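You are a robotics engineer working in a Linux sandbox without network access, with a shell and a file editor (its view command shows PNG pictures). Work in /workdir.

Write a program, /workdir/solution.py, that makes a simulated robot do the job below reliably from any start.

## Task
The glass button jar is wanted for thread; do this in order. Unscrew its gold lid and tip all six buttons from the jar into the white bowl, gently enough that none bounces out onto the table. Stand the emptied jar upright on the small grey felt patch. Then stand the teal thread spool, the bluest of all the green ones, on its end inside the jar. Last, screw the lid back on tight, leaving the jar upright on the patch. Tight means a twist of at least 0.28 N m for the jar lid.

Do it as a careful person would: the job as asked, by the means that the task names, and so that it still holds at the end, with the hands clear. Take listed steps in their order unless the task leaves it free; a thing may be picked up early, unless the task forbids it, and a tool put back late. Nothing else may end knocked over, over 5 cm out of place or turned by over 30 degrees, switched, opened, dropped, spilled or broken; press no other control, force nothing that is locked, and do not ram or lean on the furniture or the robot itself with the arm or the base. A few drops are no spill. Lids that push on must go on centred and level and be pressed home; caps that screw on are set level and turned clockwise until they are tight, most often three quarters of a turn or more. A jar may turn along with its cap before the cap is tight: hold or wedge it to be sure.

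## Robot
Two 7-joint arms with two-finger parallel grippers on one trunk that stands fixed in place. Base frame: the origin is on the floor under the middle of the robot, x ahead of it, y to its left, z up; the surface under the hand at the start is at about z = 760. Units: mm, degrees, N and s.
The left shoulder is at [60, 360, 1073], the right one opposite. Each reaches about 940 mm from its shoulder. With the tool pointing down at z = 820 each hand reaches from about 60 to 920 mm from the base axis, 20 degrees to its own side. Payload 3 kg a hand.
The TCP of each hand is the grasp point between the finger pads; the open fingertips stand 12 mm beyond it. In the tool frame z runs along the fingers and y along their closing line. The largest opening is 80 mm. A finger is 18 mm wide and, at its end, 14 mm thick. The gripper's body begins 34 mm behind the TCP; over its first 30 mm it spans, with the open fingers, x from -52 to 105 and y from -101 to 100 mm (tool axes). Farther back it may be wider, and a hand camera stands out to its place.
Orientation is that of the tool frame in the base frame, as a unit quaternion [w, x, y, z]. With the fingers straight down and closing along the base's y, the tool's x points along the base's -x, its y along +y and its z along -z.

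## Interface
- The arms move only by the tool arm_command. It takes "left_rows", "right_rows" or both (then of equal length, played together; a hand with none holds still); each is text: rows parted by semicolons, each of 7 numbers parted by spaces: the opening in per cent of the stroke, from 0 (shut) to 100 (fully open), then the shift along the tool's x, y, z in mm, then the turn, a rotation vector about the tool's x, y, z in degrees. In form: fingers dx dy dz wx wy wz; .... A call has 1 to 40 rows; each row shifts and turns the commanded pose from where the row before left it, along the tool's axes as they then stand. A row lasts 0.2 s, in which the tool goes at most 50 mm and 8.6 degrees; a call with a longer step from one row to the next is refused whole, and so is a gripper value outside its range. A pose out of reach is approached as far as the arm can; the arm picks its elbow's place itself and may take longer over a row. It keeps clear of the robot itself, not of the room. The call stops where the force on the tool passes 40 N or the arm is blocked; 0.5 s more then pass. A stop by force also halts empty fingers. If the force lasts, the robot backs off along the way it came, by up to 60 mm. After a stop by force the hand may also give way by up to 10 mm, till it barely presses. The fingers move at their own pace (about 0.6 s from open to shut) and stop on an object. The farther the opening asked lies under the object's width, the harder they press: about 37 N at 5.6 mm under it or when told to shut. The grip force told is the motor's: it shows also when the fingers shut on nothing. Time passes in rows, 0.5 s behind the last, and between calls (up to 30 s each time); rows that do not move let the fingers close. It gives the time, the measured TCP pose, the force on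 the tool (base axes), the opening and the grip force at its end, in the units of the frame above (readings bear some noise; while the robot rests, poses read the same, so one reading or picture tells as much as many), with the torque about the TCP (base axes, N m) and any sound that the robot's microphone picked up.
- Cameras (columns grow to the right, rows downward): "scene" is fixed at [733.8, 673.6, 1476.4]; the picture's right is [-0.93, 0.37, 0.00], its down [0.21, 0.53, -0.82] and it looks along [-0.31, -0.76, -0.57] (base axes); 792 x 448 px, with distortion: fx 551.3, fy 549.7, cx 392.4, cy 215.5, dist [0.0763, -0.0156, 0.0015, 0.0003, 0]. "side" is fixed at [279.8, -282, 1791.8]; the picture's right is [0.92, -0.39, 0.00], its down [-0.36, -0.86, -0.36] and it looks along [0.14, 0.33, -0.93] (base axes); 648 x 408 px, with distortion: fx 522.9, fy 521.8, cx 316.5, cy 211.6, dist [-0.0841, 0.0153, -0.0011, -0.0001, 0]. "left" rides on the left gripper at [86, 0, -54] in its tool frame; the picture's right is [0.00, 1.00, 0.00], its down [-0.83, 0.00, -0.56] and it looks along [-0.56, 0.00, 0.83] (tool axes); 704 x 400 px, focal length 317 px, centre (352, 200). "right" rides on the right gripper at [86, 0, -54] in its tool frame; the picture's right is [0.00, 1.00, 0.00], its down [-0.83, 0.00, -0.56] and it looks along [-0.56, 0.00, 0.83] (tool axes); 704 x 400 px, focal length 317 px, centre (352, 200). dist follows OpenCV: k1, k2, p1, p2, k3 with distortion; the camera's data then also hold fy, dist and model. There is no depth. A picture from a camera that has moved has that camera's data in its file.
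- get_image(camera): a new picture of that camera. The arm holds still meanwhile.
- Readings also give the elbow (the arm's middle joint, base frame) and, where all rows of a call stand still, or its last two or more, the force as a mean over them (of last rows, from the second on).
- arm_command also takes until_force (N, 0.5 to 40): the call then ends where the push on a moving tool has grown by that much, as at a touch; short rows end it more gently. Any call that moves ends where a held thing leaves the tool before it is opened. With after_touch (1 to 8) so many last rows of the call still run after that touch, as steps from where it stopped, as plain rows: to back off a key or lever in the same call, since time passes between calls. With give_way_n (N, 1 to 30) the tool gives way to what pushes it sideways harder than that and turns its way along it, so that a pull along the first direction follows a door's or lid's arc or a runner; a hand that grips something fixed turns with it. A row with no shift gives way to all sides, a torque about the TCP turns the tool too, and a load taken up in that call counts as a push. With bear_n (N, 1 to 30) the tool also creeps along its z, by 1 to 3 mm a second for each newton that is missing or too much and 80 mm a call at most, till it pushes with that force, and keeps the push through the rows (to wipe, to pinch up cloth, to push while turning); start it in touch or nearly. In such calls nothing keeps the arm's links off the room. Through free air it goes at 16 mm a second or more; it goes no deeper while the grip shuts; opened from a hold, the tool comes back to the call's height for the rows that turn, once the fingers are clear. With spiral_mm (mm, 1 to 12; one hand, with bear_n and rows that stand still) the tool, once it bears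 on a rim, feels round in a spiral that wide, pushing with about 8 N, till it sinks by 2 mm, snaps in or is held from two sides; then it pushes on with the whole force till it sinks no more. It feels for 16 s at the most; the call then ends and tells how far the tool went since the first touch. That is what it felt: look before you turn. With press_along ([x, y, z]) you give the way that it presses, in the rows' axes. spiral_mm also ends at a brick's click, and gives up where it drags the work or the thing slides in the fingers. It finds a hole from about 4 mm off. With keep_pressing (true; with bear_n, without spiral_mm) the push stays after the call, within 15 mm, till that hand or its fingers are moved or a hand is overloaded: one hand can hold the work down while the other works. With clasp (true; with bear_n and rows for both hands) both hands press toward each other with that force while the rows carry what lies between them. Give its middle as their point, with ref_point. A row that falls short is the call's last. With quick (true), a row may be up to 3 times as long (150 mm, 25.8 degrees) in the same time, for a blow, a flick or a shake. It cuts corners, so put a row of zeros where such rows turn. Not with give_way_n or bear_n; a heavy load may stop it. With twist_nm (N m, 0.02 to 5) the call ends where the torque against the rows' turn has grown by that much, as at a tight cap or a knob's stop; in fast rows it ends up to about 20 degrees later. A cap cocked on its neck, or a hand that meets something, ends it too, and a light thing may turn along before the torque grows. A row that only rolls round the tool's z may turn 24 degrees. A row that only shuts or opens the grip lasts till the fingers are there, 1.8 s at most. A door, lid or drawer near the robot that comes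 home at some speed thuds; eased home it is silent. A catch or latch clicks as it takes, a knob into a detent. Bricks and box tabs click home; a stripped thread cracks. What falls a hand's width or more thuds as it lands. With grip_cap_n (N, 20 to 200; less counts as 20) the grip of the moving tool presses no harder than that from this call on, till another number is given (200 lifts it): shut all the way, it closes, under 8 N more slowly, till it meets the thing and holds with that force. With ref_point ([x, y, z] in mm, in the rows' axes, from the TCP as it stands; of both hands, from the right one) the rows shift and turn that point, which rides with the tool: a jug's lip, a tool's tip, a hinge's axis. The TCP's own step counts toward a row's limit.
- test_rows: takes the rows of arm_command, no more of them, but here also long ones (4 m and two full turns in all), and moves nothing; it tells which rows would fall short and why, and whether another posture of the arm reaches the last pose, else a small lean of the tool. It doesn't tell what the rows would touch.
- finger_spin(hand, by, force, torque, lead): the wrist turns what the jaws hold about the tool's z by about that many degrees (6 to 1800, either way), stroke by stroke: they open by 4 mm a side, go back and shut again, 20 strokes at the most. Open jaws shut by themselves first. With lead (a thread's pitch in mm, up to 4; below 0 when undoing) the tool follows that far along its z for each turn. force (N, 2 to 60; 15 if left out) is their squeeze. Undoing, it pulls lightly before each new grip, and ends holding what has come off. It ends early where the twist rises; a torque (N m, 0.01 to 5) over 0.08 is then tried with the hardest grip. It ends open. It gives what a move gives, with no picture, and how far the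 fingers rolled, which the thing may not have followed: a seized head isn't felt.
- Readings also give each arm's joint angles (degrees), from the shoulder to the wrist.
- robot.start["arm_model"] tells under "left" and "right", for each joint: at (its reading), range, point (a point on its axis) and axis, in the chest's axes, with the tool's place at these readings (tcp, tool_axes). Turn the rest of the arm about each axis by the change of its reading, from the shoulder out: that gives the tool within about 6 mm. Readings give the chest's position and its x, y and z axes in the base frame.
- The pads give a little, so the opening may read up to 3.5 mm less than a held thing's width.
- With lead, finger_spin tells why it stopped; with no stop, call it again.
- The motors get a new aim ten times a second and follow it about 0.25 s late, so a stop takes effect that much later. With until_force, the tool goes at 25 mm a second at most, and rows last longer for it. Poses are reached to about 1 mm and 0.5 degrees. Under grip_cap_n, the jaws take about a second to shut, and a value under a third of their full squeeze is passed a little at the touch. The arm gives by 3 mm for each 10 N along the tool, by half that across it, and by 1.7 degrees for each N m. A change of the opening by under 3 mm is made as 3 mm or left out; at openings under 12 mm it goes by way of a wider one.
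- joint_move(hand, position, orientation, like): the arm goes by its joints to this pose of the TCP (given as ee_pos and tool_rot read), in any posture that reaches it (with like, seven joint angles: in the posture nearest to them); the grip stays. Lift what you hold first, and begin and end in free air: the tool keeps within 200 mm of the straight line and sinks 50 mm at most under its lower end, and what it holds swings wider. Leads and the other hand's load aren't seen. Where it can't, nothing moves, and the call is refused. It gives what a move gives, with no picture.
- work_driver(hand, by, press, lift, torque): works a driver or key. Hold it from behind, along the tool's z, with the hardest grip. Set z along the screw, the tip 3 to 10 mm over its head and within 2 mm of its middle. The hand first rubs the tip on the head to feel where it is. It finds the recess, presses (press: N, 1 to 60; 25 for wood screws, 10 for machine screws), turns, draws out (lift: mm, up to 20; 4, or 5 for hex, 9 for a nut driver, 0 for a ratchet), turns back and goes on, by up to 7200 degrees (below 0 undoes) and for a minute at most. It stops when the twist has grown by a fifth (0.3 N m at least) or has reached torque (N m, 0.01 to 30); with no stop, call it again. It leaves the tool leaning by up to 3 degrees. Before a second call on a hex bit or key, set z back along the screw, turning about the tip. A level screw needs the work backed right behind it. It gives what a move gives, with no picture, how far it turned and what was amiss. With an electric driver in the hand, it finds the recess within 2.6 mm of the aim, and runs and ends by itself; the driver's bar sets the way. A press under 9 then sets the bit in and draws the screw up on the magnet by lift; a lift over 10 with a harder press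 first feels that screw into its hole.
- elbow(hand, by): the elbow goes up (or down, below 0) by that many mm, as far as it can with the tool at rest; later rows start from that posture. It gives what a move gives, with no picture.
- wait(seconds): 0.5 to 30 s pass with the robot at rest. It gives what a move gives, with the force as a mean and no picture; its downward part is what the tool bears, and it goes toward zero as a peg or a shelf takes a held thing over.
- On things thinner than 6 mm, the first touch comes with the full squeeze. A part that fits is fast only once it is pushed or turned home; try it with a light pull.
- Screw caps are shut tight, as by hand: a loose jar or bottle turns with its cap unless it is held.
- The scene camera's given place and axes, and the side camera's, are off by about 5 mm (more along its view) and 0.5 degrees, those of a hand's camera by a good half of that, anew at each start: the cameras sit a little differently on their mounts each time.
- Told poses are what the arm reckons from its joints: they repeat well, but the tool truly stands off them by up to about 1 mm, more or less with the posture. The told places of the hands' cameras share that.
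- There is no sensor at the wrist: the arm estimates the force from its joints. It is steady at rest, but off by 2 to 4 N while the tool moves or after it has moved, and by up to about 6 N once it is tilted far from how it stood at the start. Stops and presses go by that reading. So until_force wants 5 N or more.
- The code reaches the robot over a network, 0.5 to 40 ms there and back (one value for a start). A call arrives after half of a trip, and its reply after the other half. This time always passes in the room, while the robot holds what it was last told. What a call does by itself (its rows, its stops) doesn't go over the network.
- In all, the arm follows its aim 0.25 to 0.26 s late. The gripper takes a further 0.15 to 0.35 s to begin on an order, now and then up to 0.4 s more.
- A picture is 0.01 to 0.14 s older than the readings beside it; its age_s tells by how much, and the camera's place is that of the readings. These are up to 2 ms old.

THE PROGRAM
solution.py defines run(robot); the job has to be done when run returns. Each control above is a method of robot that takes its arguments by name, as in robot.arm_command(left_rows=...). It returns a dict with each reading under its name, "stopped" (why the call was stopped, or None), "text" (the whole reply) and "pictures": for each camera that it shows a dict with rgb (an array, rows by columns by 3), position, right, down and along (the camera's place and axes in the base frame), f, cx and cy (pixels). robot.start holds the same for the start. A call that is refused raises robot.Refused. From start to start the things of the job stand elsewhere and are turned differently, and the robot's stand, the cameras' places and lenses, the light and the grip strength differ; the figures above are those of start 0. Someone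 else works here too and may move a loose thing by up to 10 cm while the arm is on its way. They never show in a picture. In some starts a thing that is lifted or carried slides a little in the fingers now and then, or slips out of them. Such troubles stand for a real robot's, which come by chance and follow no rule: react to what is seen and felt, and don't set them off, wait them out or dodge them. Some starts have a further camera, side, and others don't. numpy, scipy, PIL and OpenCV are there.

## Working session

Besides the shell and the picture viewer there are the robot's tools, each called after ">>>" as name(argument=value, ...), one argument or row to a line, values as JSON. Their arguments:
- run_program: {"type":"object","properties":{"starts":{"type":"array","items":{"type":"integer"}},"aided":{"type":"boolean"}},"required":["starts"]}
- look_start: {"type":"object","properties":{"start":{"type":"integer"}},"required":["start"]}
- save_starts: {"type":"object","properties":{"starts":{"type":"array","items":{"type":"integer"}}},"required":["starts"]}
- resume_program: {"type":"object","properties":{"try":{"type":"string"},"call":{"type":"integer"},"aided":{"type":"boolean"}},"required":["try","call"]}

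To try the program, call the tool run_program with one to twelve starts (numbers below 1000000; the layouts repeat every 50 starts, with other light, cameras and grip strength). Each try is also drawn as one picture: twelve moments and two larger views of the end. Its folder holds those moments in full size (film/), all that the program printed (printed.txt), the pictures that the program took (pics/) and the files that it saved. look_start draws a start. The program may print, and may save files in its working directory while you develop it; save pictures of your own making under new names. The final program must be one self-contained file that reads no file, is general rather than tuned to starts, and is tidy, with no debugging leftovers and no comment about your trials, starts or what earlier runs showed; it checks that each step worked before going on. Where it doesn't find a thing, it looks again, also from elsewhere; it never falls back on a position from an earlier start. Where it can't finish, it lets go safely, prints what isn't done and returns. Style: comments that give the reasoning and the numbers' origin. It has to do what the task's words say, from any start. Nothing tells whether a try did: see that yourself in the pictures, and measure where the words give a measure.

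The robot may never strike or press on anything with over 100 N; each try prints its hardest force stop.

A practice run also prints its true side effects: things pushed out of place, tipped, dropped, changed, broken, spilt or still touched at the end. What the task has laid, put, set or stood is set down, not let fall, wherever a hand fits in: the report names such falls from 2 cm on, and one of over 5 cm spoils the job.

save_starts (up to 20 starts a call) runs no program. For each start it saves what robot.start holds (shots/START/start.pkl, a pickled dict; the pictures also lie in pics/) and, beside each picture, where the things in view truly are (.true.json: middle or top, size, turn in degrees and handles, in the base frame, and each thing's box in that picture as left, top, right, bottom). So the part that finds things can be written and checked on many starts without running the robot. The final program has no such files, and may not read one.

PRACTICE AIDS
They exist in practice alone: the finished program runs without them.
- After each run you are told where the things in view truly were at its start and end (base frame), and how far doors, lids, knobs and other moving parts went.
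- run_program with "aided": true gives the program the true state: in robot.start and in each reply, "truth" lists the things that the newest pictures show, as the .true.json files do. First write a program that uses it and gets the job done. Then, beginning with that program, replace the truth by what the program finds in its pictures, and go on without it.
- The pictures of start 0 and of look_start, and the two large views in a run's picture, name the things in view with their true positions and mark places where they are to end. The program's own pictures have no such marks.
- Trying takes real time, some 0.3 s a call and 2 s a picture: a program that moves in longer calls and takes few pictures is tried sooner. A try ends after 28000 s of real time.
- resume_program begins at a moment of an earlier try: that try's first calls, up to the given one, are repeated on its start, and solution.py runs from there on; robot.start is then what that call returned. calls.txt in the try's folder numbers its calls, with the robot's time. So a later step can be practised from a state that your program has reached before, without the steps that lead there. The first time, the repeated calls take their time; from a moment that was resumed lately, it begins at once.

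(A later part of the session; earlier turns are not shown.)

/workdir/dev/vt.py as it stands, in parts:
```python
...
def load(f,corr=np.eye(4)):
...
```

```bash
cd /workdir && python3 - <<'P'
import pickle,glob,numpy as np,re
out=[]
for f in sorted(glob.glob('/workdir/runs/0[4-6]*/*_see_jar_in_hand_*.pkl')):
    d=pickle.load(open(f,'rb'))
    j=[t for t in d.get('truth') or [] if t['name']=='button jar']
    if not j: continue
    j=j[0]; T=np.array(d['tcp'])
    if T.shape!=(4,4): continue
    c=np.linalg.inv(T)@np.append(j['centre'],1)
    out.append((f.split('runs/')[1],d['opening'],c[0],c[2],j['tilt']))
print(len(out))
a=np.array([o[1:] for o in out],float)
print(np.percentile(a[:,0],[0,1,5,25,50,75,95,100]))
for o in out:
    if o[1]<62.6 or abs(o[2]-np.median(a[:,1]))>9: print(o[0],'open %.1f x %.1f z %.1f tilt %d'%o[1:])
print(np.median(a,0))
P
```

```text
656
[46.8 60.7 61.2 61.6 62.1 63.  63.2 63.4]
040_start53/118_see_jar_in_hand_right.pkl open 61.6 x -2.8 z 9.3 tilt 1
040_start53/121_see_jar_in_hand_right.pkl open 61.6 x -3.1 z 9.2 tilt 1
040_start53/123_see_jar_in_hand_right.pkl open 61.6 x -3.5 z 9.3 tilt 60
040_start53/125_see_jar_in_hand_right.pkl open 61.6 x -3.3 z 9.4 tilt 99
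040_start53/130_see_jar_in_hand_right.pkl open 61.6 x -2.7 z 8.8 tilt 1
040_start53/136_see_jar_in_hand_right.pkl open 61.6 x -2.8 z 8.8 tilt 2
040_start56/259_see_jar_in_hand_right.pkl open 61.9 x -2.5 z 7.7 tilt 0
040_start57/261_see_jar_in_hand_right.pkl open 62.4 x -3.4 z 5.8 tilt 0
040_start61/120_see_jar_in_hand_right.pkl open 61.6 x -2.9 z 8.1 tilt 0
040_start61/123_see_jar_in_hand_right.pkl open 61.6 x -3.1 z 7.6 tilt 1
040_start61/125_see_jar_in_hand_right.pkl open 61.6 x -2.6 z 8.4 tilt 60
040_start61/127_see_jar_in_hand_right.pkl open 61.6 x -3.2 z 8.4 tilt 100
040_start61/132_see_jar_in_hand_right.pkl open 61.6 x -3.1 z 8.3 tilt 1
040_start61/141_see_jar_in_hand_right.pkl open 61.2 x -6.4 z 11.2 tilt 4
040_start61/271_see_jar_in_hand_right.pkl open 62.4 x -3.8 z 7.2 tilt 0
040_start62/122_see_jar_in_hand_right.pkl open 61.8 x -3.3 z 9.8 tilt 0
040_start62/125_see_jar_in_hand_right.pkl open 61.8 x -2.9 z 10.5 tilt 2
040_start62/127_see_jar_in_hand_right.pkl open 61.8 x -3.1 z 10.5 tilt 59
040_start62/129_see_jar_in_hand_right.pkl open 61.8 x -2.9 z 10.2 tilt 100
040_start62/134_see_jar_in_hand_right.pkl open 61.3 x -2.9 z 11.7 tilt 0
040_start62/141_see_jar_in_hand_right.pkl open 61.3 x -7.5 z 11.8 tilt 9
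040_start64/280_see_jar_in_hand_right.pkl open 61.9 x -3.3 z 8.4 tilt 0
040_start67/121_see_jar_in_hand_right.pkl open 61.9 x -2.4 z 10.3 tilt 0
040_start67/124_see_jar_in_hand_right.pkl open 61.8 x -2.1 z 10.1 tilt 2
040_start67/126_see_jar_in_hand_right.pkl open 61.8 x -2.4 z 10.6 tilt 60
040_start67/128_see_jar_in_hand_right.pkl open 61.8 x -2.0 z 10.0 tilt 100
040_start67/133_see_jar_in_hand_right.pkl open 61.8 x -2.1 z 9.8 tilt 1
040_start67/141_see_jar_in_hand_right.pkl open 61.8 x -2.7 z 10.8 tilt 1
040_start67/270_see_jar_in_hand_right.pkl open 62.1 x -3.8 z 7.5 tilt 0
040_start68/118_see_jar_in_hand_right.pkl open 62.5 x -2.9 z 6.9 tilt 0
040_start68/150_see_jar_in_hand_right.pkl open 62.2 x -3.4 z 7.9 tilt 60
040_start68/152_see_jar_in_hand_right.pkl open 62.2 x -2.6 z 7.7 tilt 100
040_start68/157_see_jar_in_hand_right.pkl open 62.2 x -3.3 z 8.2 tilt 1
040_start68/163_see_jar_in_hand_right.pkl open 62.2 x -3.8 z 7.4 tilt 2
040_start68/303_see_jar_in_hand_right.pkl open 60.7 x -25.3 z 8.8 tilt 3
040_start68/307_see_jar_in_hand_right.pkl open 60.7 x -24.9 z 9.6 tilt 3
040_start68/341_see_jar_in_hand_right.pkl open 61.4 x -3.8 z 7.0 tilt 0
040_start68/345_see_jar_in_hand_right.pkl open 61.4 x -6.8 z 8.0 tilt 3
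040_start68/376_see_jar_in_hand_right.pkl open 61.4 x -2.1 z 8.3 tilt 0
040_start68/380_see_jar_in_hand_right.pkl open 61.4 x -2.4 z 8.6 tilt 1
040_start69/315_see_jar_in_hand_right.pkl open 61.4 x -3.3 z 6.8 tilt 0
040_start75/119_see_jar_in_hand_right.pkl open 62.1 x -2.6 z 10.4 tilt 0
040_start75/122_see_jar_in_hand_right.pkl open 62.1 x -2.3 z 10.3 tilt 2
040_start75/124_see_jar_in_hand_right.pkl open 62.1 x -2.2 z 9.9 tilt 60
040_start75/126_see_jar_in_hand_right.pkl open 62.1 x -1.6 z 10.1 tilt 99
040_start75/131_see_jar_in_hand_right.pkl open 61.7 x -2.7 z 11.5 tilt 2
040_start75/139_see_jar_in_hand_right.pkl open 61.7 x -1.9 z 10.7 tilt 1
041_start56/307_see_jar_in_hand_right.pkl open 61.6 x -2.2 z 7.5 tilt 0
042_start56/340_see_jar_in_hand_right.pkl open 61.6 x -3.8 z 8.2 tilt 0
044_start56/131_see_jar_in_hand_right.pkl open 61.9 x -7.2 z 12.6 tilt 3
045_start56/167_see_jar_in_hand_right.pkl open 61.6 x -4.2 z 6.8 tilt 0
045_start56/170_see_jar_in_hand_right.pkl open 61.6 x -7.1 z 8.5 tilt 6
045_start56/174_see_jar_in_hand_right.pkl open 61.2 x -8.3 z 8.5 tilt 6
045_start56/180_see_jar_in_hand_right.pkl open 61.2 x -8.2 z 8.5 tilt 1
045_start56/216_see_jar_in_hand_right.pkl open 62.3 x -3.7 z 6.7 tilt 0
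045_start56/219_see_jar_in_hand_right.pkl open 62.3 x -3.0 z 7.2 tilt 2
045_start56/223_see_jar_in_hand_right.pkl open 62.3 x -3.4 z 7.3 tilt 5
045_start56/229_see_jar_in_hand_right.pkl open 62.3 x -3.6 z 6.8 tilt 4
047_start50/119_see_jar_in_hand_right.pkl open 61.1 x -24.1 z 11.0 tilt 3
047_start50/122_see_jar_in_hand_right.pkl open 61.1 x -23.6 z 10.6 tilt 24
047_start50/140_see_jar_in_hand_right.pkl open 60.5 x -25.2 z 10.6 tilt 6
047_start50/142_see_jar_in_hand_right.pkl open 60.5 x -23.2 z 14.3 tilt 52
047_start50/144_see_jar_in_hand_right.pkl open 60.5 x -23.3 z 13.4 tilt 95
047_start50/149_see_jar_in_hand_right.pkl open 59.8 x -25.1 z 10.3 tilt 13
047_start50/158_see_jar_in_hand_right.pkl open 59.8 x -26.2 z 8.9 tilt 5
047_start55/121_see_jar_in_hand_right.pkl open 61.6 x -2.3 z 10.1 tilt 0
047_start55/124_see_jar_in_hand_right.pkl open 61.6 x -2.6 z 8.7 tilt 0
047_start55/126_see_jar_in_hand_right.pkl open 61.6 x -3.3 z 9.5 tilt 58
047_start55/128_see_jar_in_hand_right.pkl open 61.6 x -2.6 z 9.5 tilt 100
047_start55/133_see_jar_in_hand_right.pkl open 61.6 x -2.6 z 9.8 tilt 1
047_start55/139_see_jar_in_hand_right.pkl open 61.3 x -6.0 z 10.5 tilt 4
047_start55/263_see_jar_in_hand_right.pkl open 61.3 x -2.7 z 9.4 tilt 0
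047_start71/266_see_jar_in_hand_right.pkl open 62.5 x -4.0 z 7.9 tilt 0
047_start72/124_see_jar_in_hand_right.pkl open 61.4 x -2.6 z 7.1 tilt 0
047_start72/127_see_jar_in_hand_right.pkl open 61.4 x -7.1 z 8.2 tilt 6
047_start72/129_see_jar_in_hand_right.pkl open 61.4 x -7.9 z 8.4 tilt 60
047_start72/131_see_jar_in_hand_right.pkl open 61.4 x -7.8 z 8.7 tilt 98
047_start72/136_see_jar_in_hand_right.pkl open 61.4 x -7.3 z 8.5 tilt 0
047_start72/142_see_jar_in_hand_right.pkl open 61.4 x -7.5 z 7.6 tilt 1
047_start73/120_see_jar_in_hand_right.pkl open 61.5 x -3.2 z 10.2 tilt 0
047_start73/123_see_jar_in_hand_right.pkl open 61.5 x -3.5 z 10.2 tilt 2
047_start73/125_see_jar_in_hand_right.pkl open 61.5 x -4.0 z 10.4 tilt 60
047_start73/127_see_jar_in_hand_right.pkl open 61.5 x -4.1 z 10.3 tilt 100
047_start73/132_see_jar_in_hand_right.pkl open 61.5 x -3.2 z 10.5 tilt 1
047_start73/140_see_jar_in_hand_right.pkl open 61.5 x -2.8 z 10.3 tilt 1
047_start76/123_see_jar_in_hand_right.pkl open 62.1 x -2.5 z 10.5 tilt 3
047_start76/125_see_jar_in_hand_right.pkl open 62.1 x -2.4 z 10.9 tilt 59
047_start76/127_see_jar_in_hand_right.pkl open 62.1 x -2.4 z 10.8 tilt 99
047_start76/132_see_jar_in_hand_right.pkl open 62.1 x -2.5 z 10.6 tilt 0
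047_start76/140_see_jar_in_hand_right.pkl open 61.5 x -2.3 z 12.5 tilt 3
047_start76/263_see_jar_in_hand_right.pkl open 61.8 x -2.9 z 8.0 tilt 0
047_start77/121_see_jar_in_hand_right.pkl open 61.9 x -2.5 z 12.3 tilt 0
047_start77/124_see_jar_in_hand_right.pkl open 61.9 x -2.1 z 10.9 tilt 3
047_start77/126_see_jar_in_hand_right.pkl open 61.9 x -1.7 z 10.9 tilt 59
047_start77/128_see_jar_in_hand_right.pkl open 61.9 x -1.9 z 10.8 tilt 99
047_start77/133_see_jar_in_hand_right.pkl open 61.9 x -1.9 z 11.4 tilt 0
047_start77/140_see_jar_in_hand_right.pkl open 61.9 x -2.7 z 9.8 tilt 1
047_start78/122_see_jar_in_hand_right.pkl open 62.2 x -3.5 z 12.2 tilt 1
047_start78/124_see_jar_in_hand_right.pkl open 62.2 x -4.2 z 11.8 tilt 61
047_start78/126_see_jar_in_hand_right.pkl open 62.2 x -4.1 z 12.4 tilt 100
047_start78/131_see_jar_in_hand_right.pkl open 61.2 x -4.6 z 18.6 tilt 1
047_start78/139_see_jar_in_hand_right.pkl open 61.2 x -4.1 z 17.7 tilt 1
047_start83/251_see_jar_in_hand_right.pkl open 62.3 x -3.6 z 8.2 tilt 0
047_start83/255_see_jar_in_hand_right.pkl open 62.3 x -3.0 z 7.1 tilt 0
047_start83/309_see_jar_in_hand_left.pkl open 61.9 x -2.6 z 9.3 tilt 0
047_start86/120_see_jar_in_hand_right.pkl open 61.6 x -2.9 z 6.9 tilt 0
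047_start86/123_see_jar_in_hand_right.pkl open 61.6 x -2.5 z 7.3 tilt 1
047_start86/125_see_jar_in_hand_right.pkl open 61.6 x -2.8 z 7.8 tilt 60
047_start86/127_see_jar_in_hand_right.pkl open 61.6 x -2.4 z 7.7 tilt 99
047_start86/132_see_jar_in_hand_right.pkl open 61.6 x -1.8 z 7.7 tilt 0
047_start86/138_see_jar_in_hand_right.pkl open 61.6 x -3.0 z 7.0 tilt 1
047_start86/263_see_jar_in_hand_left.pkl open 61.4 x -2.8 z 9.4 tilt 0
047_start87/117_see_jar_in_hand_right.pkl open 62.1 x -3.0 z 7.6 tilt 0
047_start87/120_see_jar_in_hand_right.pkl open 62.1 x -3.6 z 7.7 tilt 3
047_start87/122_see_jar_in_hand_right.pkl open 62.1 x -3.4 z 7.2 tilt 60
047_start87/124_see_jar_in_hand_right.pkl open 62.1 x -3.4 z 7.0 tilt 100
047_start87/129_see_jar_in_hand_right.pkl open 62.1 x -2.7 z 7.0 tilt 1
047_start87/138_see_jar_in_hand_right.pkl open 62.1 x -2.7 z 7.5 tilt 1
048_start50/119_see_jar_in_hand_right.pkl open 61.4 x -25.7 z 10.1 tilt 0
049_start50/128_see_jar_in_hand_right.pkl open 61.4 x -2.1 z 10.4 tilt 99
049_start50/133_see_jar_in_hand_right.pkl open 61.4 x -2.3 z 10.1 tilt 1
049_start50/141_see_jar_in_hand_right.pkl open 61.4 x -6.3 z 10.7 tilt 4
049_start50/269_see_jar_in_hand_right.pkl open 62.2 x -3.6 z 7.4 tilt 0
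049_start52/270_see_jar_in_hand_right.pkl open 62.1 x -3.2 z 7.7 tilt 0
049_start54/121_see_jar_in_hand_right.pkl open 61.9 x -3.4 z 8.9 tilt 2
049_start54/123_see_jar_in_hand_right.pkl open 61.9 x -3.1 z 8.1 tilt 60
049_start54/125_see_jar_in_hand_right.pkl open 61.9 x -3.1 z 8.4 tilt 100
049_start54/130_see_jar_in_hand_right.pkl open 61.4 x -3.1 z 9.1 tilt 2
049_start54/138_see_jar_in_hand_right.pkl open 61.4 x -6.7 z 10.5 tilt 3
049_start54/265_see_jar_in_hand_right.pkl open 61.9 x -2.9 z 6.8 tilt 0
049_start63/123_see_jar_in_hand_right.pkl open 61.6 x -2.1 z 9.3 tilt 0
049_start63/126_see_jar_in_hand_right.pkl open 61.6 x -1.9 z 9.0 tilt 1
049_start63/128_see_jar_in_hand_right.pkl open 61.6 x -2.2 z 8.9 tilt 60
049_start63/130_see_jar_in_hand_right.pkl open 61.6 x -2.9 z 9.5 tilt 100
049_start63/135_see_jar_in_hand_right.pkl open 61.6 x -2.5 z 9.4 tilt 0
049_start63/143_see_jar_in_hand_right.pkl open 61.6 x -2.9 z 9.2 tilt 1
049_start63/281_see_jar_in_hand_left.pkl open 61.3 x -2.6 z 8.9 tilt 0
049_start65/121_see_jar_in_hand_right.pkl open 61.9 x -3.1 z 8.4 tilt 0
049_start65/124_see_jar_in_hand_right.pkl open 61.9 x -3.1 z 8.3 tilt 2
049_start65/126_see_jar_in_hand_right.pkl open 61.9 x -3.4 z 7.9 tilt 61
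049_start65/128_see_jar_in_hand_right.pkl open 61.2 x -3.3 z 13.4 tilt 99
049_start65/133_see_jar_in_hand_right.pkl open 61.2 x 2.8 z 11.9 tilt 0
049_start65/141_see_jar_in_hand_right.pkl open 61.2 x 2.8 z 12.5 tilt 1
050_start66/126_see_jar_in_hand_right.pkl open 62.2 x -3.5 z 7.4 tilt 1
050_start66/128_see_jar_in_hand_right.pkl open 62.2 x -3.6 z 7.9 tilt 61
050_start66/130_see_jar_in_hand_right.pkl open 62.2 x -3.2 z 7.6 tilt 101
050_start66/135_see_jar_in_hand_right.pkl open 61.2 x -6.2 z 14.8 tilt 5
050_start66/143_see_jar_in_hand_right.pkl open 61.2 x -7.3 z 14.7 tilt 3
050_start66/270_see_jar_in_hand_left.pkl open 61.8 x -3.4 z 9.7 tilt 0
050_start70/122_see_jar_in_hand_right.pkl open 61.6 x -2.9 z 7.9 tilt 0
050_start70/125_see_jar_in_hand_right.pkl open 61.6 x -2.8 z 8.5 tilt 1
050_start70/127_see_jar_in_hand_right.pkl open 61.6 x -2.9 z 8.0 tilt 60
050_start70/129_see_jar_in_hand_right.pkl open 61.6 x -3.2 z 8.0 tilt 99
050_start70/134_see_jar_in_hand_right.pkl open 61.6 x -3.3 z 8.2 tilt 0
050_start70/140_see_jar_in_hand_right.pkl open 61.6 x -3.2 z 8.1 tilt 0
050_start70/271_see_jar_in_hand_right.pkl open 61.9 x -3.1 z 7.1 tilt 0
050_start79/136_see_jar_in_hand_right.pkl open 61.7 x -3.2 z 8.7 tilt 0
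050_start79/140_see_jar_in_hand_right.pkl open 61.7 x -3.2 z 9.6 tilt 3
050_start79/142_see_jar_in_hand_right.pkl open 61.7 x -2.6 z 9.3 tilt 61
050_start79/144_see_jar_in_hand_right.pkl open 61.7 x -2.7 z 9.3 tilt 100
050_start79/149_see_jar_in_hand_right.pkl open 61.5 x -3.2 z 9.3 tilt 1
050_start79/157_see_jar_in_hand_right.pkl open 61.5 x -2.7 z 8.8 tilt 2
050_start80/122_see_jar_in_hand_right.pkl open 61.4 x -3.4 z 6.4 tilt 0
050_start80/125_see_jar_in_hand_right.pkl open 61.4 x -2.7 z 6.6 tilt 1
050_start80/127_see_jar_in_hand_right.pkl open 61.4 x -3.3 z 6.5 tilt 60
050_start80/129_see_jar_in_hand_right.pkl open 61.4 x -2.7 z 6.8 tilt 100
050_start80/134_see_jar_in_hand_right.pkl open 61.4 x -3.0 z 6.6 tilt 1
050_start80/140_see_jar_in_hand_right.pkl open 61.4 x -3.0 z 6.3 tilt 1
050_start81/122_see_jar_in_hand_right.pkl open 61.7 x -3.0 z 9.6 tilt 0
050_start81/125_see_jar_in_hand_right.pkl open 61.7 x -3.2 z 9.4 tilt 1
050_start81/127_see_jar_in_hand_right.pkl open 61.7 x -3.3 z 9.4 tilt 60
050_start81/129_see_jar_in_hand_right.pkl open 61.7 x -2.9 z 9.9 tilt 100
050_start81/134_see_jar_in_hand_right.pkl open 61.7 x -2.8 z 9.7 tilt 1
050_start81/140_see_jar_in_hand_right.pkl open 61.7 x -2.7 z 10.1 tilt 1
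050_start84/131_see_jar_in_hand_right.pkl open 61.3 x -3.6 z 10.4 tilt 0
050_start84/134_see_jar_in_hand_right.pkl open 61.3 x -2.8 z 10.9 tilt 1
050_start84/136_see_jar_in_hand_right.pkl open 61.3 x -3.3 z 9.8 tilt 60
050_start84/138_see_jar_in_hand_right.pkl open 61.3 x -3.3 z 10.9 tilt 100
050_start84/143_see_jar_in_hand_right.pkl open 61.3 x -3.4 z 11.0 tilt 1
050_start84/151_see_jar_in_hand_right.pkl open 61.3 x -2.9 z 10.0 tilt 1
050_start84/383_see_jar_in_hand_right.pkl open 63.1 x -23.6 z 11.5 tilt 1
050_start85/122_see_jar_in_hand_right.pkl open 61.9 x -2.2 z 9.2 tilt 0
050_start85/125_see_jar_in_hand_right.pkl open 61.9 x -2.4 z 8.7 tilt 1
050_start85/127_see_jar_in_hand_right.pkl open 61.9 x -3.3 z 9.2 tilt 59
050_start85/129_see_jar_in_hand_right.pkl open 61.9 x -2.9 z 9.2 tilt 100
050_start85/134_see_jar_in_hand_right.pkl open 61.9 x -2.8 z 9.4 tilt 1
050_start85/143_see_jar_in_hand_right.pkl open 61.9 x -2.4 z 10.0 tilt 0
050_start88/118_see_jar_in_hand_right.pkl open 61.6 x -3.3 z 7.8 tilt 0
050_start88/121_see_jar_in_hand_right.pkl open 61.6 x -3.0 z 7.5 tilt 2
050_start88/123_see_jar_in_hand_right.pkl open 61.6 x -3.8 z 7.2 tilt 61
050_start88/125_see_jar_in_hand_right.pkl open 61.6 x -3.2 z 8.2 tilt 100
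050_start88/130_see_jar_in_hand_right.pkl open 61.4 x 1.4 z 9.1 tilt 3
050_start88/136_see_jar_in_hand_right.pkl open 61.4 x 0.9 z 8.8 tilt 1
050_start88/271_see_jar_in_hand_left.pkl open 62.4 x -2.4 z 7.1 tilt 0
052_start101/134_see_jar_in_hand_right.pkl open 62.2 x -2.4 z 10.4 tilt 0
052_start101/141_see_jar_in_hand_right.pkl open 61.4 x -6.6 z 14.6 tilt 1
052_start102/122_see_jar_in_hand_right.pkl open 62.4 x -3.5 z 8.4 tilt 1
052_start102/124_see_jar_in_hand_right.pkl open 61.2 x -4.6 z 9.7 tilt 60
052_start102/126_see_jar_in_hand_right.pkl open 61.2 x -5.1 z 13.5 tilt 98
052_start102/131_see_jar_in_hand_right.pkl open 61.2 x 1.9 z 12.7 tilt 1
052_start102/137_see_jar_in_hand_right.pkl open 61.2 x -5.7 z 15.4 tilt 5
052_start102/269_see_jar_in_hand_left.pkl open 62.0 x -2.4 z 8.4 tilt 0
052_start103/118_see_jar_in_hand_right.pkl open 61.8 x -2.9 z 7.9 tilt 0
052_start103/121_see_jar_in_hand_right.pkl open 61.8 x -3.6 z 8.3 tilt 0
052_start103/123_see_jar_in_hand_right.pkl open 61.8 x -3.4 z 8.0 tilt 60
052_start103/125_see_jar_in_hand_right.pkl open 61.8 x -4.0 z 8.4 tilt 99
052_start103/130_see_jar_in_hand_right.pkl open 61.2 x 2.2 z 11.0 tilt 3
052_start103/136_see_jar_in_hand_right.pkl open 61.2 x 1.6 z 8.8 tilt 1
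052_start103/270_see_jar_in_hand_right.pkl open 61.8 x -3.0 z 7.2 tilt 0
052_start104/118_see_jar_in_hand_right.pkl open 61.3 x -2.5 z 10.0 tilt 1
052_start104/121_see_jar_in_hand_right.pkl open 61.3 x -7.0 z 10.4 tilt 6
052_start104/123_see_jar_in_hand_right.pkl open 61.3 x -6.7 z 10.6 tilt 60
052_start104/125_see_jar_in_hand_right.pkl open 61.3 x -6.3 z 10.7 tilt 100
052_start104/130_see_jar_in_hand_right.pkl open 61.3 x -6.4 z 10.6 tilt 1
052_start104/138_see_jar_in_hand_right.pkl open 61.3 x -7.2 z 9.8 tilt 0
052_start104/299_see_jar_in_hand_right.pkl open 61.9 x -3.2 z 7.9 tilt 0
052_start107/130_see_jar_in_hand_right.pkl open 62.4 x -3.5 z 8.0 tilt 0
052_start107/136_see_jar_in_hand_right.pkl open 62.4 x -3.4 z 7.5 tilt 1
052_start107/260_see_jar_in_hand_right.pkl open 61.9 x -2.8 z 6.9 tilt 0
052_start108/262_see_jar_in_hand_right.pkl open 61.6 x -3.5 z 5.2 tilt 0
052_start109/129_see_jar_in_hand_right.pkl open 61.4 x -2.0 z 9.9 tilt 100
052_start109/134_see_jar_in_hand_right.pkl open 61.4 x -2.4 z 9.1 tilt 0
052_start109/140_see_jar_in_hand_right.pkl open 61.4 x -2.9 z 9.5 tilt 1
052_start134/119_see_jar_in_hand_right.pkl open 61.5 x -2.7 z 9.1 tilt 0
052_start134/122_see_jar_in_hand_right.pkl open 61.5 x -2.5 z 8.8 tilt 0
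052_start134/124_see_jar_in_hand_right.pkl open 61.5 x -2.5 z 9.1 tilt 60
052_start134/126_see_jar_in_hand_right.pkl open 61.5 x -2.3 z 9.2 tilt 100
052_start134/131_see_jar_in_hand_right.pkl open 61.5 x -1.7 z 9.2 tilt 0
052_start134/139_see_jar_in_hand_right.pkl open 61.5 x -1.8 z 8.3 tilt 0
054_start66/128_see_jar_in_hand_right.pkl open 62.2 x -3.0 z 7.7 tilt 60
054_start66/130_see_jar_in_hand_right.pkl open 62.2 x -3.3 z 7.5 tilt 100
054_start66/135_see_jar_in_hand_right.pkl open 62.2 x -3.5 z 7.6 tilt 1
054_start66/143_see_jar_in_hand_right.pkl open 61.4 x -3.1 z 9.2 tilt 2
055_start101/141_see_jar_in_hand_right.pkl open 61.2 x -6.6 z 14.9 tilt 2
056_start103/118_see_jar_in_hand_right.pkl open 62.9 x -25.6 z 9.1 tilt 0
056_start103/295_see_jar_in_hand_right.pkl open 61.5 x -2.8 z 7.8 tilt 0
056_start105/121_see_jar_in_hand_right.pkl open 61.6 x -2.1 z 8.4 tilt 0
056_start105/124_see_jar_in_hand_right.pkl open 61.6 x -2.1 z 8.7 tilt 1
056_start105/126_see_jar_in_hand_right.pkl open 61.6 x -2.6 z 8.7 tilt 61
056_start105/128_see_jar_in_hand_right.pkl open 61.6 x -2.2 z 8.7 tilt 100
056_start105/134_see_jar_in_hand_right.pkl open 61.6 x -2.3 z 8.9 tilt 1
056_start105/140_see_jar_in_hand_right.pkl open 61.6 x -3.1 z 9.2 tilt 1
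056_start105/266_see_jar_in_hand_right.pkl open 61.9 x -3.1 z 5.3 tilt 0
056_start106/123_see_jar_in_hand_right.pkl open 61.8 x -26.4 z 9.2 tilt 1
056_start106/155_see_jar_in_hand_right.pkl open 62.3 x -3.8 z 5.3 tilt 0
056_start106/158_see_jar_in_hand_right.pkl open 62.3 x -3.5 z 6.0 tilt 1
056_start106/160_see_jar_in_hand_right.pkl open 62.3 x -2.8 z 5.2 tilt 60
056_start106/162_see_jar_in_hand_right.pkl open 62.3 x -2.9 z 5.7 tilt 100
056_start106/168_see_jar_in_hand_right.pkl open 62.3 x -3.9 z 5.8 tilt 1
056_start106/174_see_jar_in_hand_right.pkl open 62.3 x -3.7 z 5.5 tilt 4
056_start106/297_see_jar_in_hand_right.pkl open 62.1 x -3.8 z 6.2 tilt 0
056_start110/145_see_jar_in_hand_right.pkl open 61.8 x -2.3 z 6.9 tilt 1
056_start110/151_see_jar_in_hand_right.pkl open 61.5 x -1.9 z 9.2 tilt 2
056_start111/123_see_jar_in_hand_right.pkl open 61.9 x -2.5 z 8.1 tilt 0
056_start111/126_see_jar_in_hand_right.pkl open 61.9 x -2.4 z 8.2 tilt 1
056_start111/128_see_jar_in_hand_right.pkl open 61.9 x -2.3 z 8.4 tilt 60
056_start111/130_see_jar_in_hand_right.pkl open 61.9 x -2.4 z 8.3 tilt 100
056_start111/136_see_jar_in_hand_right.pkl open 61.9 x -2.8 z 8.7 tilt 1
056_start111/142_see_jar_in_hand_right.pkl open 61.7 x -3.6 z 8.2 tilt 0
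056_start112/123_see_jar_in_hand_right.pkl open 61.6 x -2.9 z 9.0 tilt 0
056_start112/126_see_jar_in_hand_right.pkl open 61.6 x -2.7 z 9.0 tilt 2
056_start112/128_see_jar_in_hand_right.pkl open 61.6 x -3.1 z 9.0 tilt 60
056_start112/130_see_jar_in_hand_right.pkl open 61.6 x -2.8 z 9.3 tilt 99
056_start112/136_see_jar_in_hand_right.pkl open 61.6 x -2.8 z 8.8 tilt 0
056_start112/144_see_jar_in_hand_right.pkl open 61.6 x -2.8 z 9.1 tilt 1
056_start113/125_see_jar_in_hand_right.pkl open 61.2 x -24.7 z 9.2 tilt 0
056_start113/153_see_jar_in_hand_right.pkl open 61.6 x -2.8 z 7.0 tilt 0
056_start113/156_see_jar_in_hand_right.pkl open 61.6 x -3.0 z 6.3 tilt 2
056_start113/158_see_jar_in_hand_right.pkl open 61.6 x -3.0 z 7.1 tilt 60
056_start113/160_see_jar_in_hand_right.pkl open 61.6 x -3.4 z 7.2 tilt 100
056_start113/166_see_jar_in_hand_right.pkl open 61.2 x 2.6 z 6.0 tilt 1
056_start113/174_see_jar_in_hand_right.pkl open 61.2 x -0.4 z 7.8 tilt 2
056_start113/301_see_jar_in_hand_left.pkl open 61.9 x -3.5 z 9.0 tilt 0
056_start114/137_see_jar_in_hand_right.pkl open 62.4 x -2.9 z 10.5 tilt 1
056_start114/143_see_jar_in_hand_right.pkl open 61.8 x -3.3 z 11.9 tilt 0
056_start115/121_see_jar_in_hand_right.pkl open 62.1 x -3.6 z 6.9 tilt 0
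056_start115/124_see_jar_in_hand_right.pkl open 62.1 x -3.8 z 6.9 tilt 2
056_start115/126_see_jar_in_hand_right.pkl open 62.1 x -4.0 z 7.1 tilt 61
056_start115/128_see_jar_in_hand_right.pkl open 62.1 x -4.4 z 6.8 tilt 101
056_start115/134_see_jar_in_hand_right.pkl open 62.1 x -3.8 z 6.4 tilt 0
056_start115/142_see_jar_in_hand_right.pkl open 62.1 x -3.9 z 6.3 tilt 1
056_start115/253_see_jar_in_hand_right.pkl open 62.4 x -5.2 z 7.2 tilt 1
056_start116/126_see_jar_in_hand_right.pkl open 61.8 x -2.3 z 11.1 tilt 1
056_start116/128_see_jar_in_hand_right.pkl open 62.0 x -3.2 z 12.3 tilt 60
056_start116/130_see_jar_in_hand_right.pkl open 61.8 x -2.7 z 12.6 tilt 99
056_start116/136_see_jar_in_hand_right.pkl open 61.4 x -2.0 z 13.8 tilt 1
056_start116/144_see_jar_in_hand_right.pkl open 61.4 x -1.8 z 14.1 tilt 1
056_start116/276_see_jar_in_hand_left.pkl open 61.8 x -3.1 z 5.4 tilt 0
060_start117/122_see_jar_in_hand_right.pkl open 61.5 x -3.0 z 10.8 tilt 1
060_start117/126_see_jar_in_hand_right.pkl open 61.5 x -6.6 z 11.1 tilt 3
060_start117/128_see_jar_in_hand_right.pkl open 61.5 x -7.0 z 11.0 tilt 61
060_start117/130_see_jar_in_hand_right.pkl open 61.5 x -6.2 z 11.6 tilt 88
060_start117/135_see_jar_in_hand_right.pkl open 61.5 x -6.8 z 11.6 tilt 1
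060_start117/143_see_jar_in_hand_right.pkl open 61.5 x -6.8 z 12.5 tilt 0
060_start118/119_see_jar_in_hand_right.pkl open 62.2 x -3.0 z 9.3 tilt 0
060_start118/123_see_jar_in_hand_right.pkl open 62.2 x -2.2 z 9.2 tilt 1
060_start118/125_see_jar_in_hand_right.pkl open 62.2 x -3.0 z 9.4 tilt 60
060_start118/127_see_jar_in_hand_right.pkl open 62.2 x -2.7 z 9.4 tilt 90
060_start118/132_see_jar_in_hand_right.pkl open 62.0 x -2.7 z 9.1 tilt 1
060_start118/142_see_jar_in_hand_right.pkl open 62.0 x -2.0 z 8.7 tilt 1
060_start118/260_see_jar_in_hand_right.pkl open 61.5 x -2.8 z 8.5 tilt 0
060_start118/265_see_jar_in_hand_right.pkl open 61.5 x -3.2 z 8.0 tilt 0
060_start119/121_see_jar_in_hand_right.pkl open 62.5 x -2.8 z 6.4 tilt 0
060_start119/124_see_jar_in_hand_right.pkl open 62.5 x -3.5 z 6.5 tilt 2
060_start119/126_see_jar_in_hand_right.pkl open 62.5 x -1.8 z 6.5 tilt 60
060_start119/128_see_jar_in_hand_right.pkl open 62.5 x -2.2 z 6.7 tilt 89
060_start119/133_see_jar_in_hand_right.pkl open 62.5 x -2.6 z 6.2 tilt 1
060_start119/139_see_jar_in_hand_right.pkl open 62.5 x -3.0 z 6.6 tilt 2
060_start119/269_see_jar_in_hand_left.pkl open 62.5 x -2.1 z 12.0 tilt 0
060_start120/120_see_jar_in_hand_right.pkl open 61.5 x -2.7 z 10.2 tilt 0
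060_start120/123_see_jar_in_hand_right.pkl open 61.5 x -3.2 z 9.8 tilt 1
060_start120/125_see_jar_in_hand_right.pkl open 61.5 x -3.2 z 10.0 tilt 60
060_start120/127_see_jar_in_hand_right.pkl open 61.5 x -3.5 z 10.1 tilt 90
060_start120/132_see_jar_in_hand_right.pkl open 61.5 x -2.8 z 10.2 tilt 1
060_start120/138_see_jar_in_hand_right.pkl open 61.5 x -3.0 z 9.7 tilt 1
060_start120/266_see_jar_in_hand_right.pkl open 61.9 x -3.4 z 7.5 tilt 0
060_start121/126_see_jar_in_hand_right.pkl open 61.9 x -2.2 z 11.6 tilt 2
060_start121/128_see_jar_in_hand_right.pkl open 61.9 x -2.1 z 11.8 tilt 61
060_start121/130_see_jar_in_hand_right.pkl open 61.9 x -2.7 z 11.9 tilt 90
060_start121/135_see_jar_in_hand_right.pkl open 61.9 x -2.4 z 11.6 tilt 0
060_start121/141_see_jar_in_hand_right.pkl open 61.9 x -2.7 z 11.6 tilt 1
060_start121/274_see_jar_in_hand_left.pkl open 61.9 x -3.0 z 6.0 tilt 0
060_start122/118_see_jar_in_hand_right.pkl open 61.4 x -3.6 z 8.3 tilt 0
060_start122/121_see_jar_in_hand_right.pkl open 61.4 x -5.5 z 7.7 tilt 3
060_start122/123_see_jar_in_hand_right.pkl open 61.4 x -5.3 z 7.9 tilt 61
060_start122/125_see_jar_in_hand_right.pkl open 61.4 x -5.8 z 7.9 tilt 90
060_start122/130_see_jar_in_hand_right.pkl open 61.4 x -1.7 z 8.8 tilt 2
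060_start122/138_see_jar_in_hand_right.pkl open 61.4 x -7.1 z 9.3 tilt 4
060_start123/120_see_jar_in_hand_right.pkl open 61.6 x -2.3 z 9.8 tilt 0
060_start123/123_see_jar_in_hand_right.pkl open 61.6 x -2.9 z 9.5 tilt 1
060_start123/125_see_jar_in_hand_right.pkl open 61.2 x -5.7 z 10.7 tilt 60
060_start123/127_see_jar_in_hand_right.pkl open 61.2 x -5.5 z 11.0 tilt 90
060_start123/132_see_jar_in_hand_right.pkl open 61.2 x 0.2 z 10.9 tilt 3
060_start123/140_see_jar_in_hand_right.pkl open 61.2 x 0.2 z 11.6 tilt 1
060_start125/119_see_jar_in_hand_right.pkl open 61.6 x -24.7 z 12.3 tilt 0
060_start125/150_see_jar_in_hand_right.pkl open 62.4 x -4.1 z 7.6 tilt 0
060_start125/153_see_jar_in_hand_right.pkl open 62.4 x -3.3 z 7.6 tilt 2
060_start125/155_see_jar_in_hand_right.pkl open 62.4 x -3.5 z 7.8 tilt 60
060_start125/157_see_jar_in_hand_right.pkl open 62.4 x -3.2 z 7.3 tilt 91
060_start125/162_see_jar_in_hand_right.pkl open 62.4 x -4.0 z 7.5 tilt 1
060_start125/170_see_jar_in_hand_right.pkl open 61.6 x -3.2 z 8.5 tilt 2
060_start153/121_see_jar_in_hand_right.pkl open 61.6 x -2.9 z 4.7 tilt 0
060_start153/124_see_jar_in_hand_right.pkl open 61.6 x -2.1 z 4.1 tilt 1
060_start153/126_see_jar_in_hand_right.pkl open 61.3 x -6.0 z 5.8 tilt 61
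060_start153/128_see_jar_in_hand_right.pkl open 61.3 x -5.3 z 6.9 tilt 88
060_start153/133_see_jar_in_hand_right.pkl open 61.3 x -5.4 z 6.9 tilt 1
060_start153/139_see_jar_in_hand_right.pkl open 61.3 x -5.9 z 7.1 tilt 6
060_start153/264_see_jar_in_hand_right.pkl open 62.4 x -3.6 z 6.2 tilt 0
061_start126/141_see_jar_in_hand_right.pkl open 62.0 x -2.2 z 12.3 tilt 1
061_start126/268_see_jar_in_hand_right.pkl open 61.2 x -3.7 z 7.4 tilt 0
061_start127/125_see_jar_in_hand_right.pkl open 61.4 x -26.4 z 13.6 tilt 4
061_start127/127_see_jar_in_hand_right.pkl open 61.4 x -26.1 z 13.5 tilt 57
061_start127/129_see_jar_in_hand_right.pkl open 61.4 x -26.1 z 13.8 tilt 89
061_start127/134_see_jar_in_hand_right.pkl open 46.8 x -34.1 z 35.0 tilt 34
061_start127/173_see_jar_in_hand_right.pkl open 61.4 x -2.5 z 9.5 tilt 0
061_start127/176_see_jar_in_hand_right.pkl open 61.4 x -5.6 z 10.1 tilt 2
061_start127/178_see_jar_in_hand_right.pkl open 61.4 x -4.8 z 9.9 tilt 61
061_start127/180_see_jar_in_hand_right.pkl open 61.4 x -5.0 z 10.1 tilt 90
061_start127/185_see_jar_in_hand_right.pkl open 61.4 x -2.1 z 11.8 tilt 5
061_start127/191_see_jar_in_hand_right.pkl open 61.4 x -1.6 z 11.4 tilt 1
061_start128/118_see_jar_in_hand_right.pkl open 61.4 x -2.7 z 8.3 tilt 0
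061_start128/122_see_jar_in_hand_right.pkl open 61.4 x -2.2 z 9.4 tilt 2
061_start128/124_see_jar_in_hand_right.pkl open 61.4 x -2.6 z 9.3 tilt 61
061_start128/126_see_jar_in_hand_right.pkl open 61.4 x -2.1 z 9.6 tilt 90
061_start128/131_see_jar_in_hand_right.pkl open 61.4 x -2.3 z 9.6 tilt 1
061_start128/138_see_jar_in_hand_right.pkl open 61.4 x -2.8 z 9.8 tilt 1
061_start128/258_see_jar_in_hand_right.pkl open 61.9 x -3.2 z 7.3 tilt 0
061_start130/119_see_jar_in_hand_right.pkl open 61.5 x -3.0 z 7.0 tilt 0
061_start130/122_see_jar_in_hand_right.pkl open 61.5 x -2.9 z 6.8 tilt 1
061_start130/124_see_jar_in_hand_right.pkl open 61.5 x -3.1 z 7.8 tilt 61
061_start130/126_see_jar_in_hand_right.pkl open 61.5 x -3.2 z 7.0 tilt 90
061_start130/131_see_jar_in_hand_right.pkl open 61.2 x -2.2 z 7.3 tilt 4
061_start130/137_see_jar_in_hand_right.pkl open 61.5 x -2.1 z 6.9 tilt 1
061_start130/265_see_jar_in_hand_right.pkl open 62.2 x -3.6 z 6.6 tilt 0
061_start131/121_see_jar_in_hand_right.pkl open 61.6 x -3.2 z 9.4 tilt 0
061_start131/124_see_jar_in_hand_right.pkl open 61.6 x -2.2 z 8.2 tilt 1
061_start131/126_see_jar_in_hand_right.pkl open 61.6 x -2.3 z 8.9 tilt 61
061_start131/128_see_jar_in_hand_right.pkl open 61.6 x -2.5 z 8.3 tilt 90
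061_start131/133_see_jar_in_hand_right.pkl open 61.6 x -2.6 z 9.4 tilt 1
061_start131/139_see_jar_in_hand_right.pkl open 61.6 x -2.7 z 8.7 tilt 1
061_start132/127_see_jar_in_hand_right.pkl open 61.9 x -2.3 z 9.5 tilt 60
061_start132/129_see_jar_in_hand_right.pkl open 61.9 x -1.9 z 9.0 tilt 89
061_start132/134_see_jar_in_hand_right.pkl open 61.2 x -2.1 z 10.9 tilt 1
061_start132/142_see_jar_in_hand_right.pkl open 61.2 x -6.9 z 11.3 tilt 6
061_start132/292_see_jar_in_hand_right.pkl open 61.6 x -3.3 z 7.1 tilt 0
061_start133/123_see_jar_in_hand_right.pkl open 62.4 x -23.9 z 14.8 tilt 0
061_start133/125_see_jar_in_hand_right.pkl open 62.4 x -23.8 z 14.7 tilt 59
061_start133/127_see_jar_in_hand_right.pkl open 62.4 x -24.0 z 14.9 tilt 89
061_start133/132_see_jar_in_hand_right.pkl open 62.4 x -24.0 z 15.5 tilt 1
061_start133/138_see_jar_in_hand_right.pkl open 62.4 x -24.3 z 15.9 tilt 0
061_start133/278_see_jar_in_hand_left.pkl open 62.0 x -2.7 z 7.5 tilt 0
061_start135/122_see_jar_in_hand_right.pkl open 61.8 x -2.5 z 8.7 tilt 0
061_start135/125_see_jar_in_hand_right.pkl open 61.4 x -4.2 z 10.7 tilt 4
061_start135/127_see_jar_in_hand_right.pkl open 61.4 x -4.3 z 10.6 tilt 61
061_start135/129_see_jar_in_hand_right.pkl open 61.4 x -3.8 z 10.7 tilt 90
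061_start135/134_see_jar_in_hand_right.pkl open 61.4 x 3.4 z 12.9 tilt 4
061_start135/142_see_jar_in_hand_right.pkl open 61.4 x -0.2 z 11.8 tilt 3
061_start136/122_see_jar_in_hand_right.pkl open 61.5 x -3.0 z 8.4 tilt 0
061_start136/125_see_jar_in_hand_right.pkl open 61.5 x -3.0 z 8.5 tilt 1
061_start136/127_see_jar_in_hand_right.pkl open 61.5 x -2.4 z 7.5 tilt 61
061_start136/129_see_jar_in_hand_right.pkl open 61.5 x -3.3 z 6.6 tilt 90
061_start136/134_see_jar_in_hand_right.pkl open 61.5 x -3.3 z 7.8 tilt 1
061_start136/140_see_jar_in_hand_right.pkl open 61.5 x -6.4 z 9.9 tilt 3
061_start136/266_see_jar_in_hand_left.pkl open 62.1 x -3.3 z 5.3 tilt 0
061_start139/132_see_jar_in_hand_right.pkl open 61.9 x -2.6 z 12.2 tilt 1
061_start139/138_see_jar_in_hand_right.pkl open 61.9 x -1.8 z 12.7 tilt 0
[62.1        -3.00057085  8.55833415  1.        ]
```

```bash
cd /workdir && for r in 061_start135 061_start139 060_start125; do N=$(grep "left the tool" runs/$r/log.txt | head -1 | awk '{print $1}'); echo $r $N; awk -v n=$N '$1>=n-2 && $1<=n+1' runs/$r/poses.txt | cut -c1-48; done; grep -n "holds(" src/f_job.py | grep -v "self.holds\|def holds"
```

```text
061_start135 203
201 arm_c L [484.1,128.2,782.4] o42.6 F[0.7,-1.0
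202 arm_c L [484.1,128.2,782.4] o34.6 F[0.8,-0.9
203 arm_c L [484.7,105.1,847.2] o11.8 F[0.2,-0.2
204 arm_c L [484.3,105.2,847.0] o80.0 F[-0.2,-0.
061_start139 224
222 arm_c L [508.7,297.5,783.2] o42.4 F[0.6,1.7,
223 arm_c L [508.6,297.5,783.2] o34.3 F[0.9,1.7,
224 arm_c L [519.9,289.2,827.7] o0.0 F[0.1,3.5,-
225 arm_c L [519.9,289.3,827.7] o80.1 F[-0.1,3.6
060_start125 275
273 arm_c L [368.5,-46.6,775.6] o52.9 F[0.5,-0.3
274 arm_c L [368.0,-46.0,835.9] o52.9 F[1.5,0.0,
275 joint L [405.6,26.2,882.0] o11.2 F[0.8,0.8,1
276 arm_c L [405.1,24.2,881.5] o80.1 F[0.5,-0.6,
315:        if not hand.holds(width):
463:        if not holder.holds(2 * JAR_R):
814:        if share < 0.3 or not worker.holds(2 * SPOOL_R):
988:            if share < 0.4 or not worker.holds(2 * LID_R):
1082:        if worker.cargo and worker.holds(worker.width):
1100:        if holder.cargo and holder.holds(holder.width) and self.hold is None:
```

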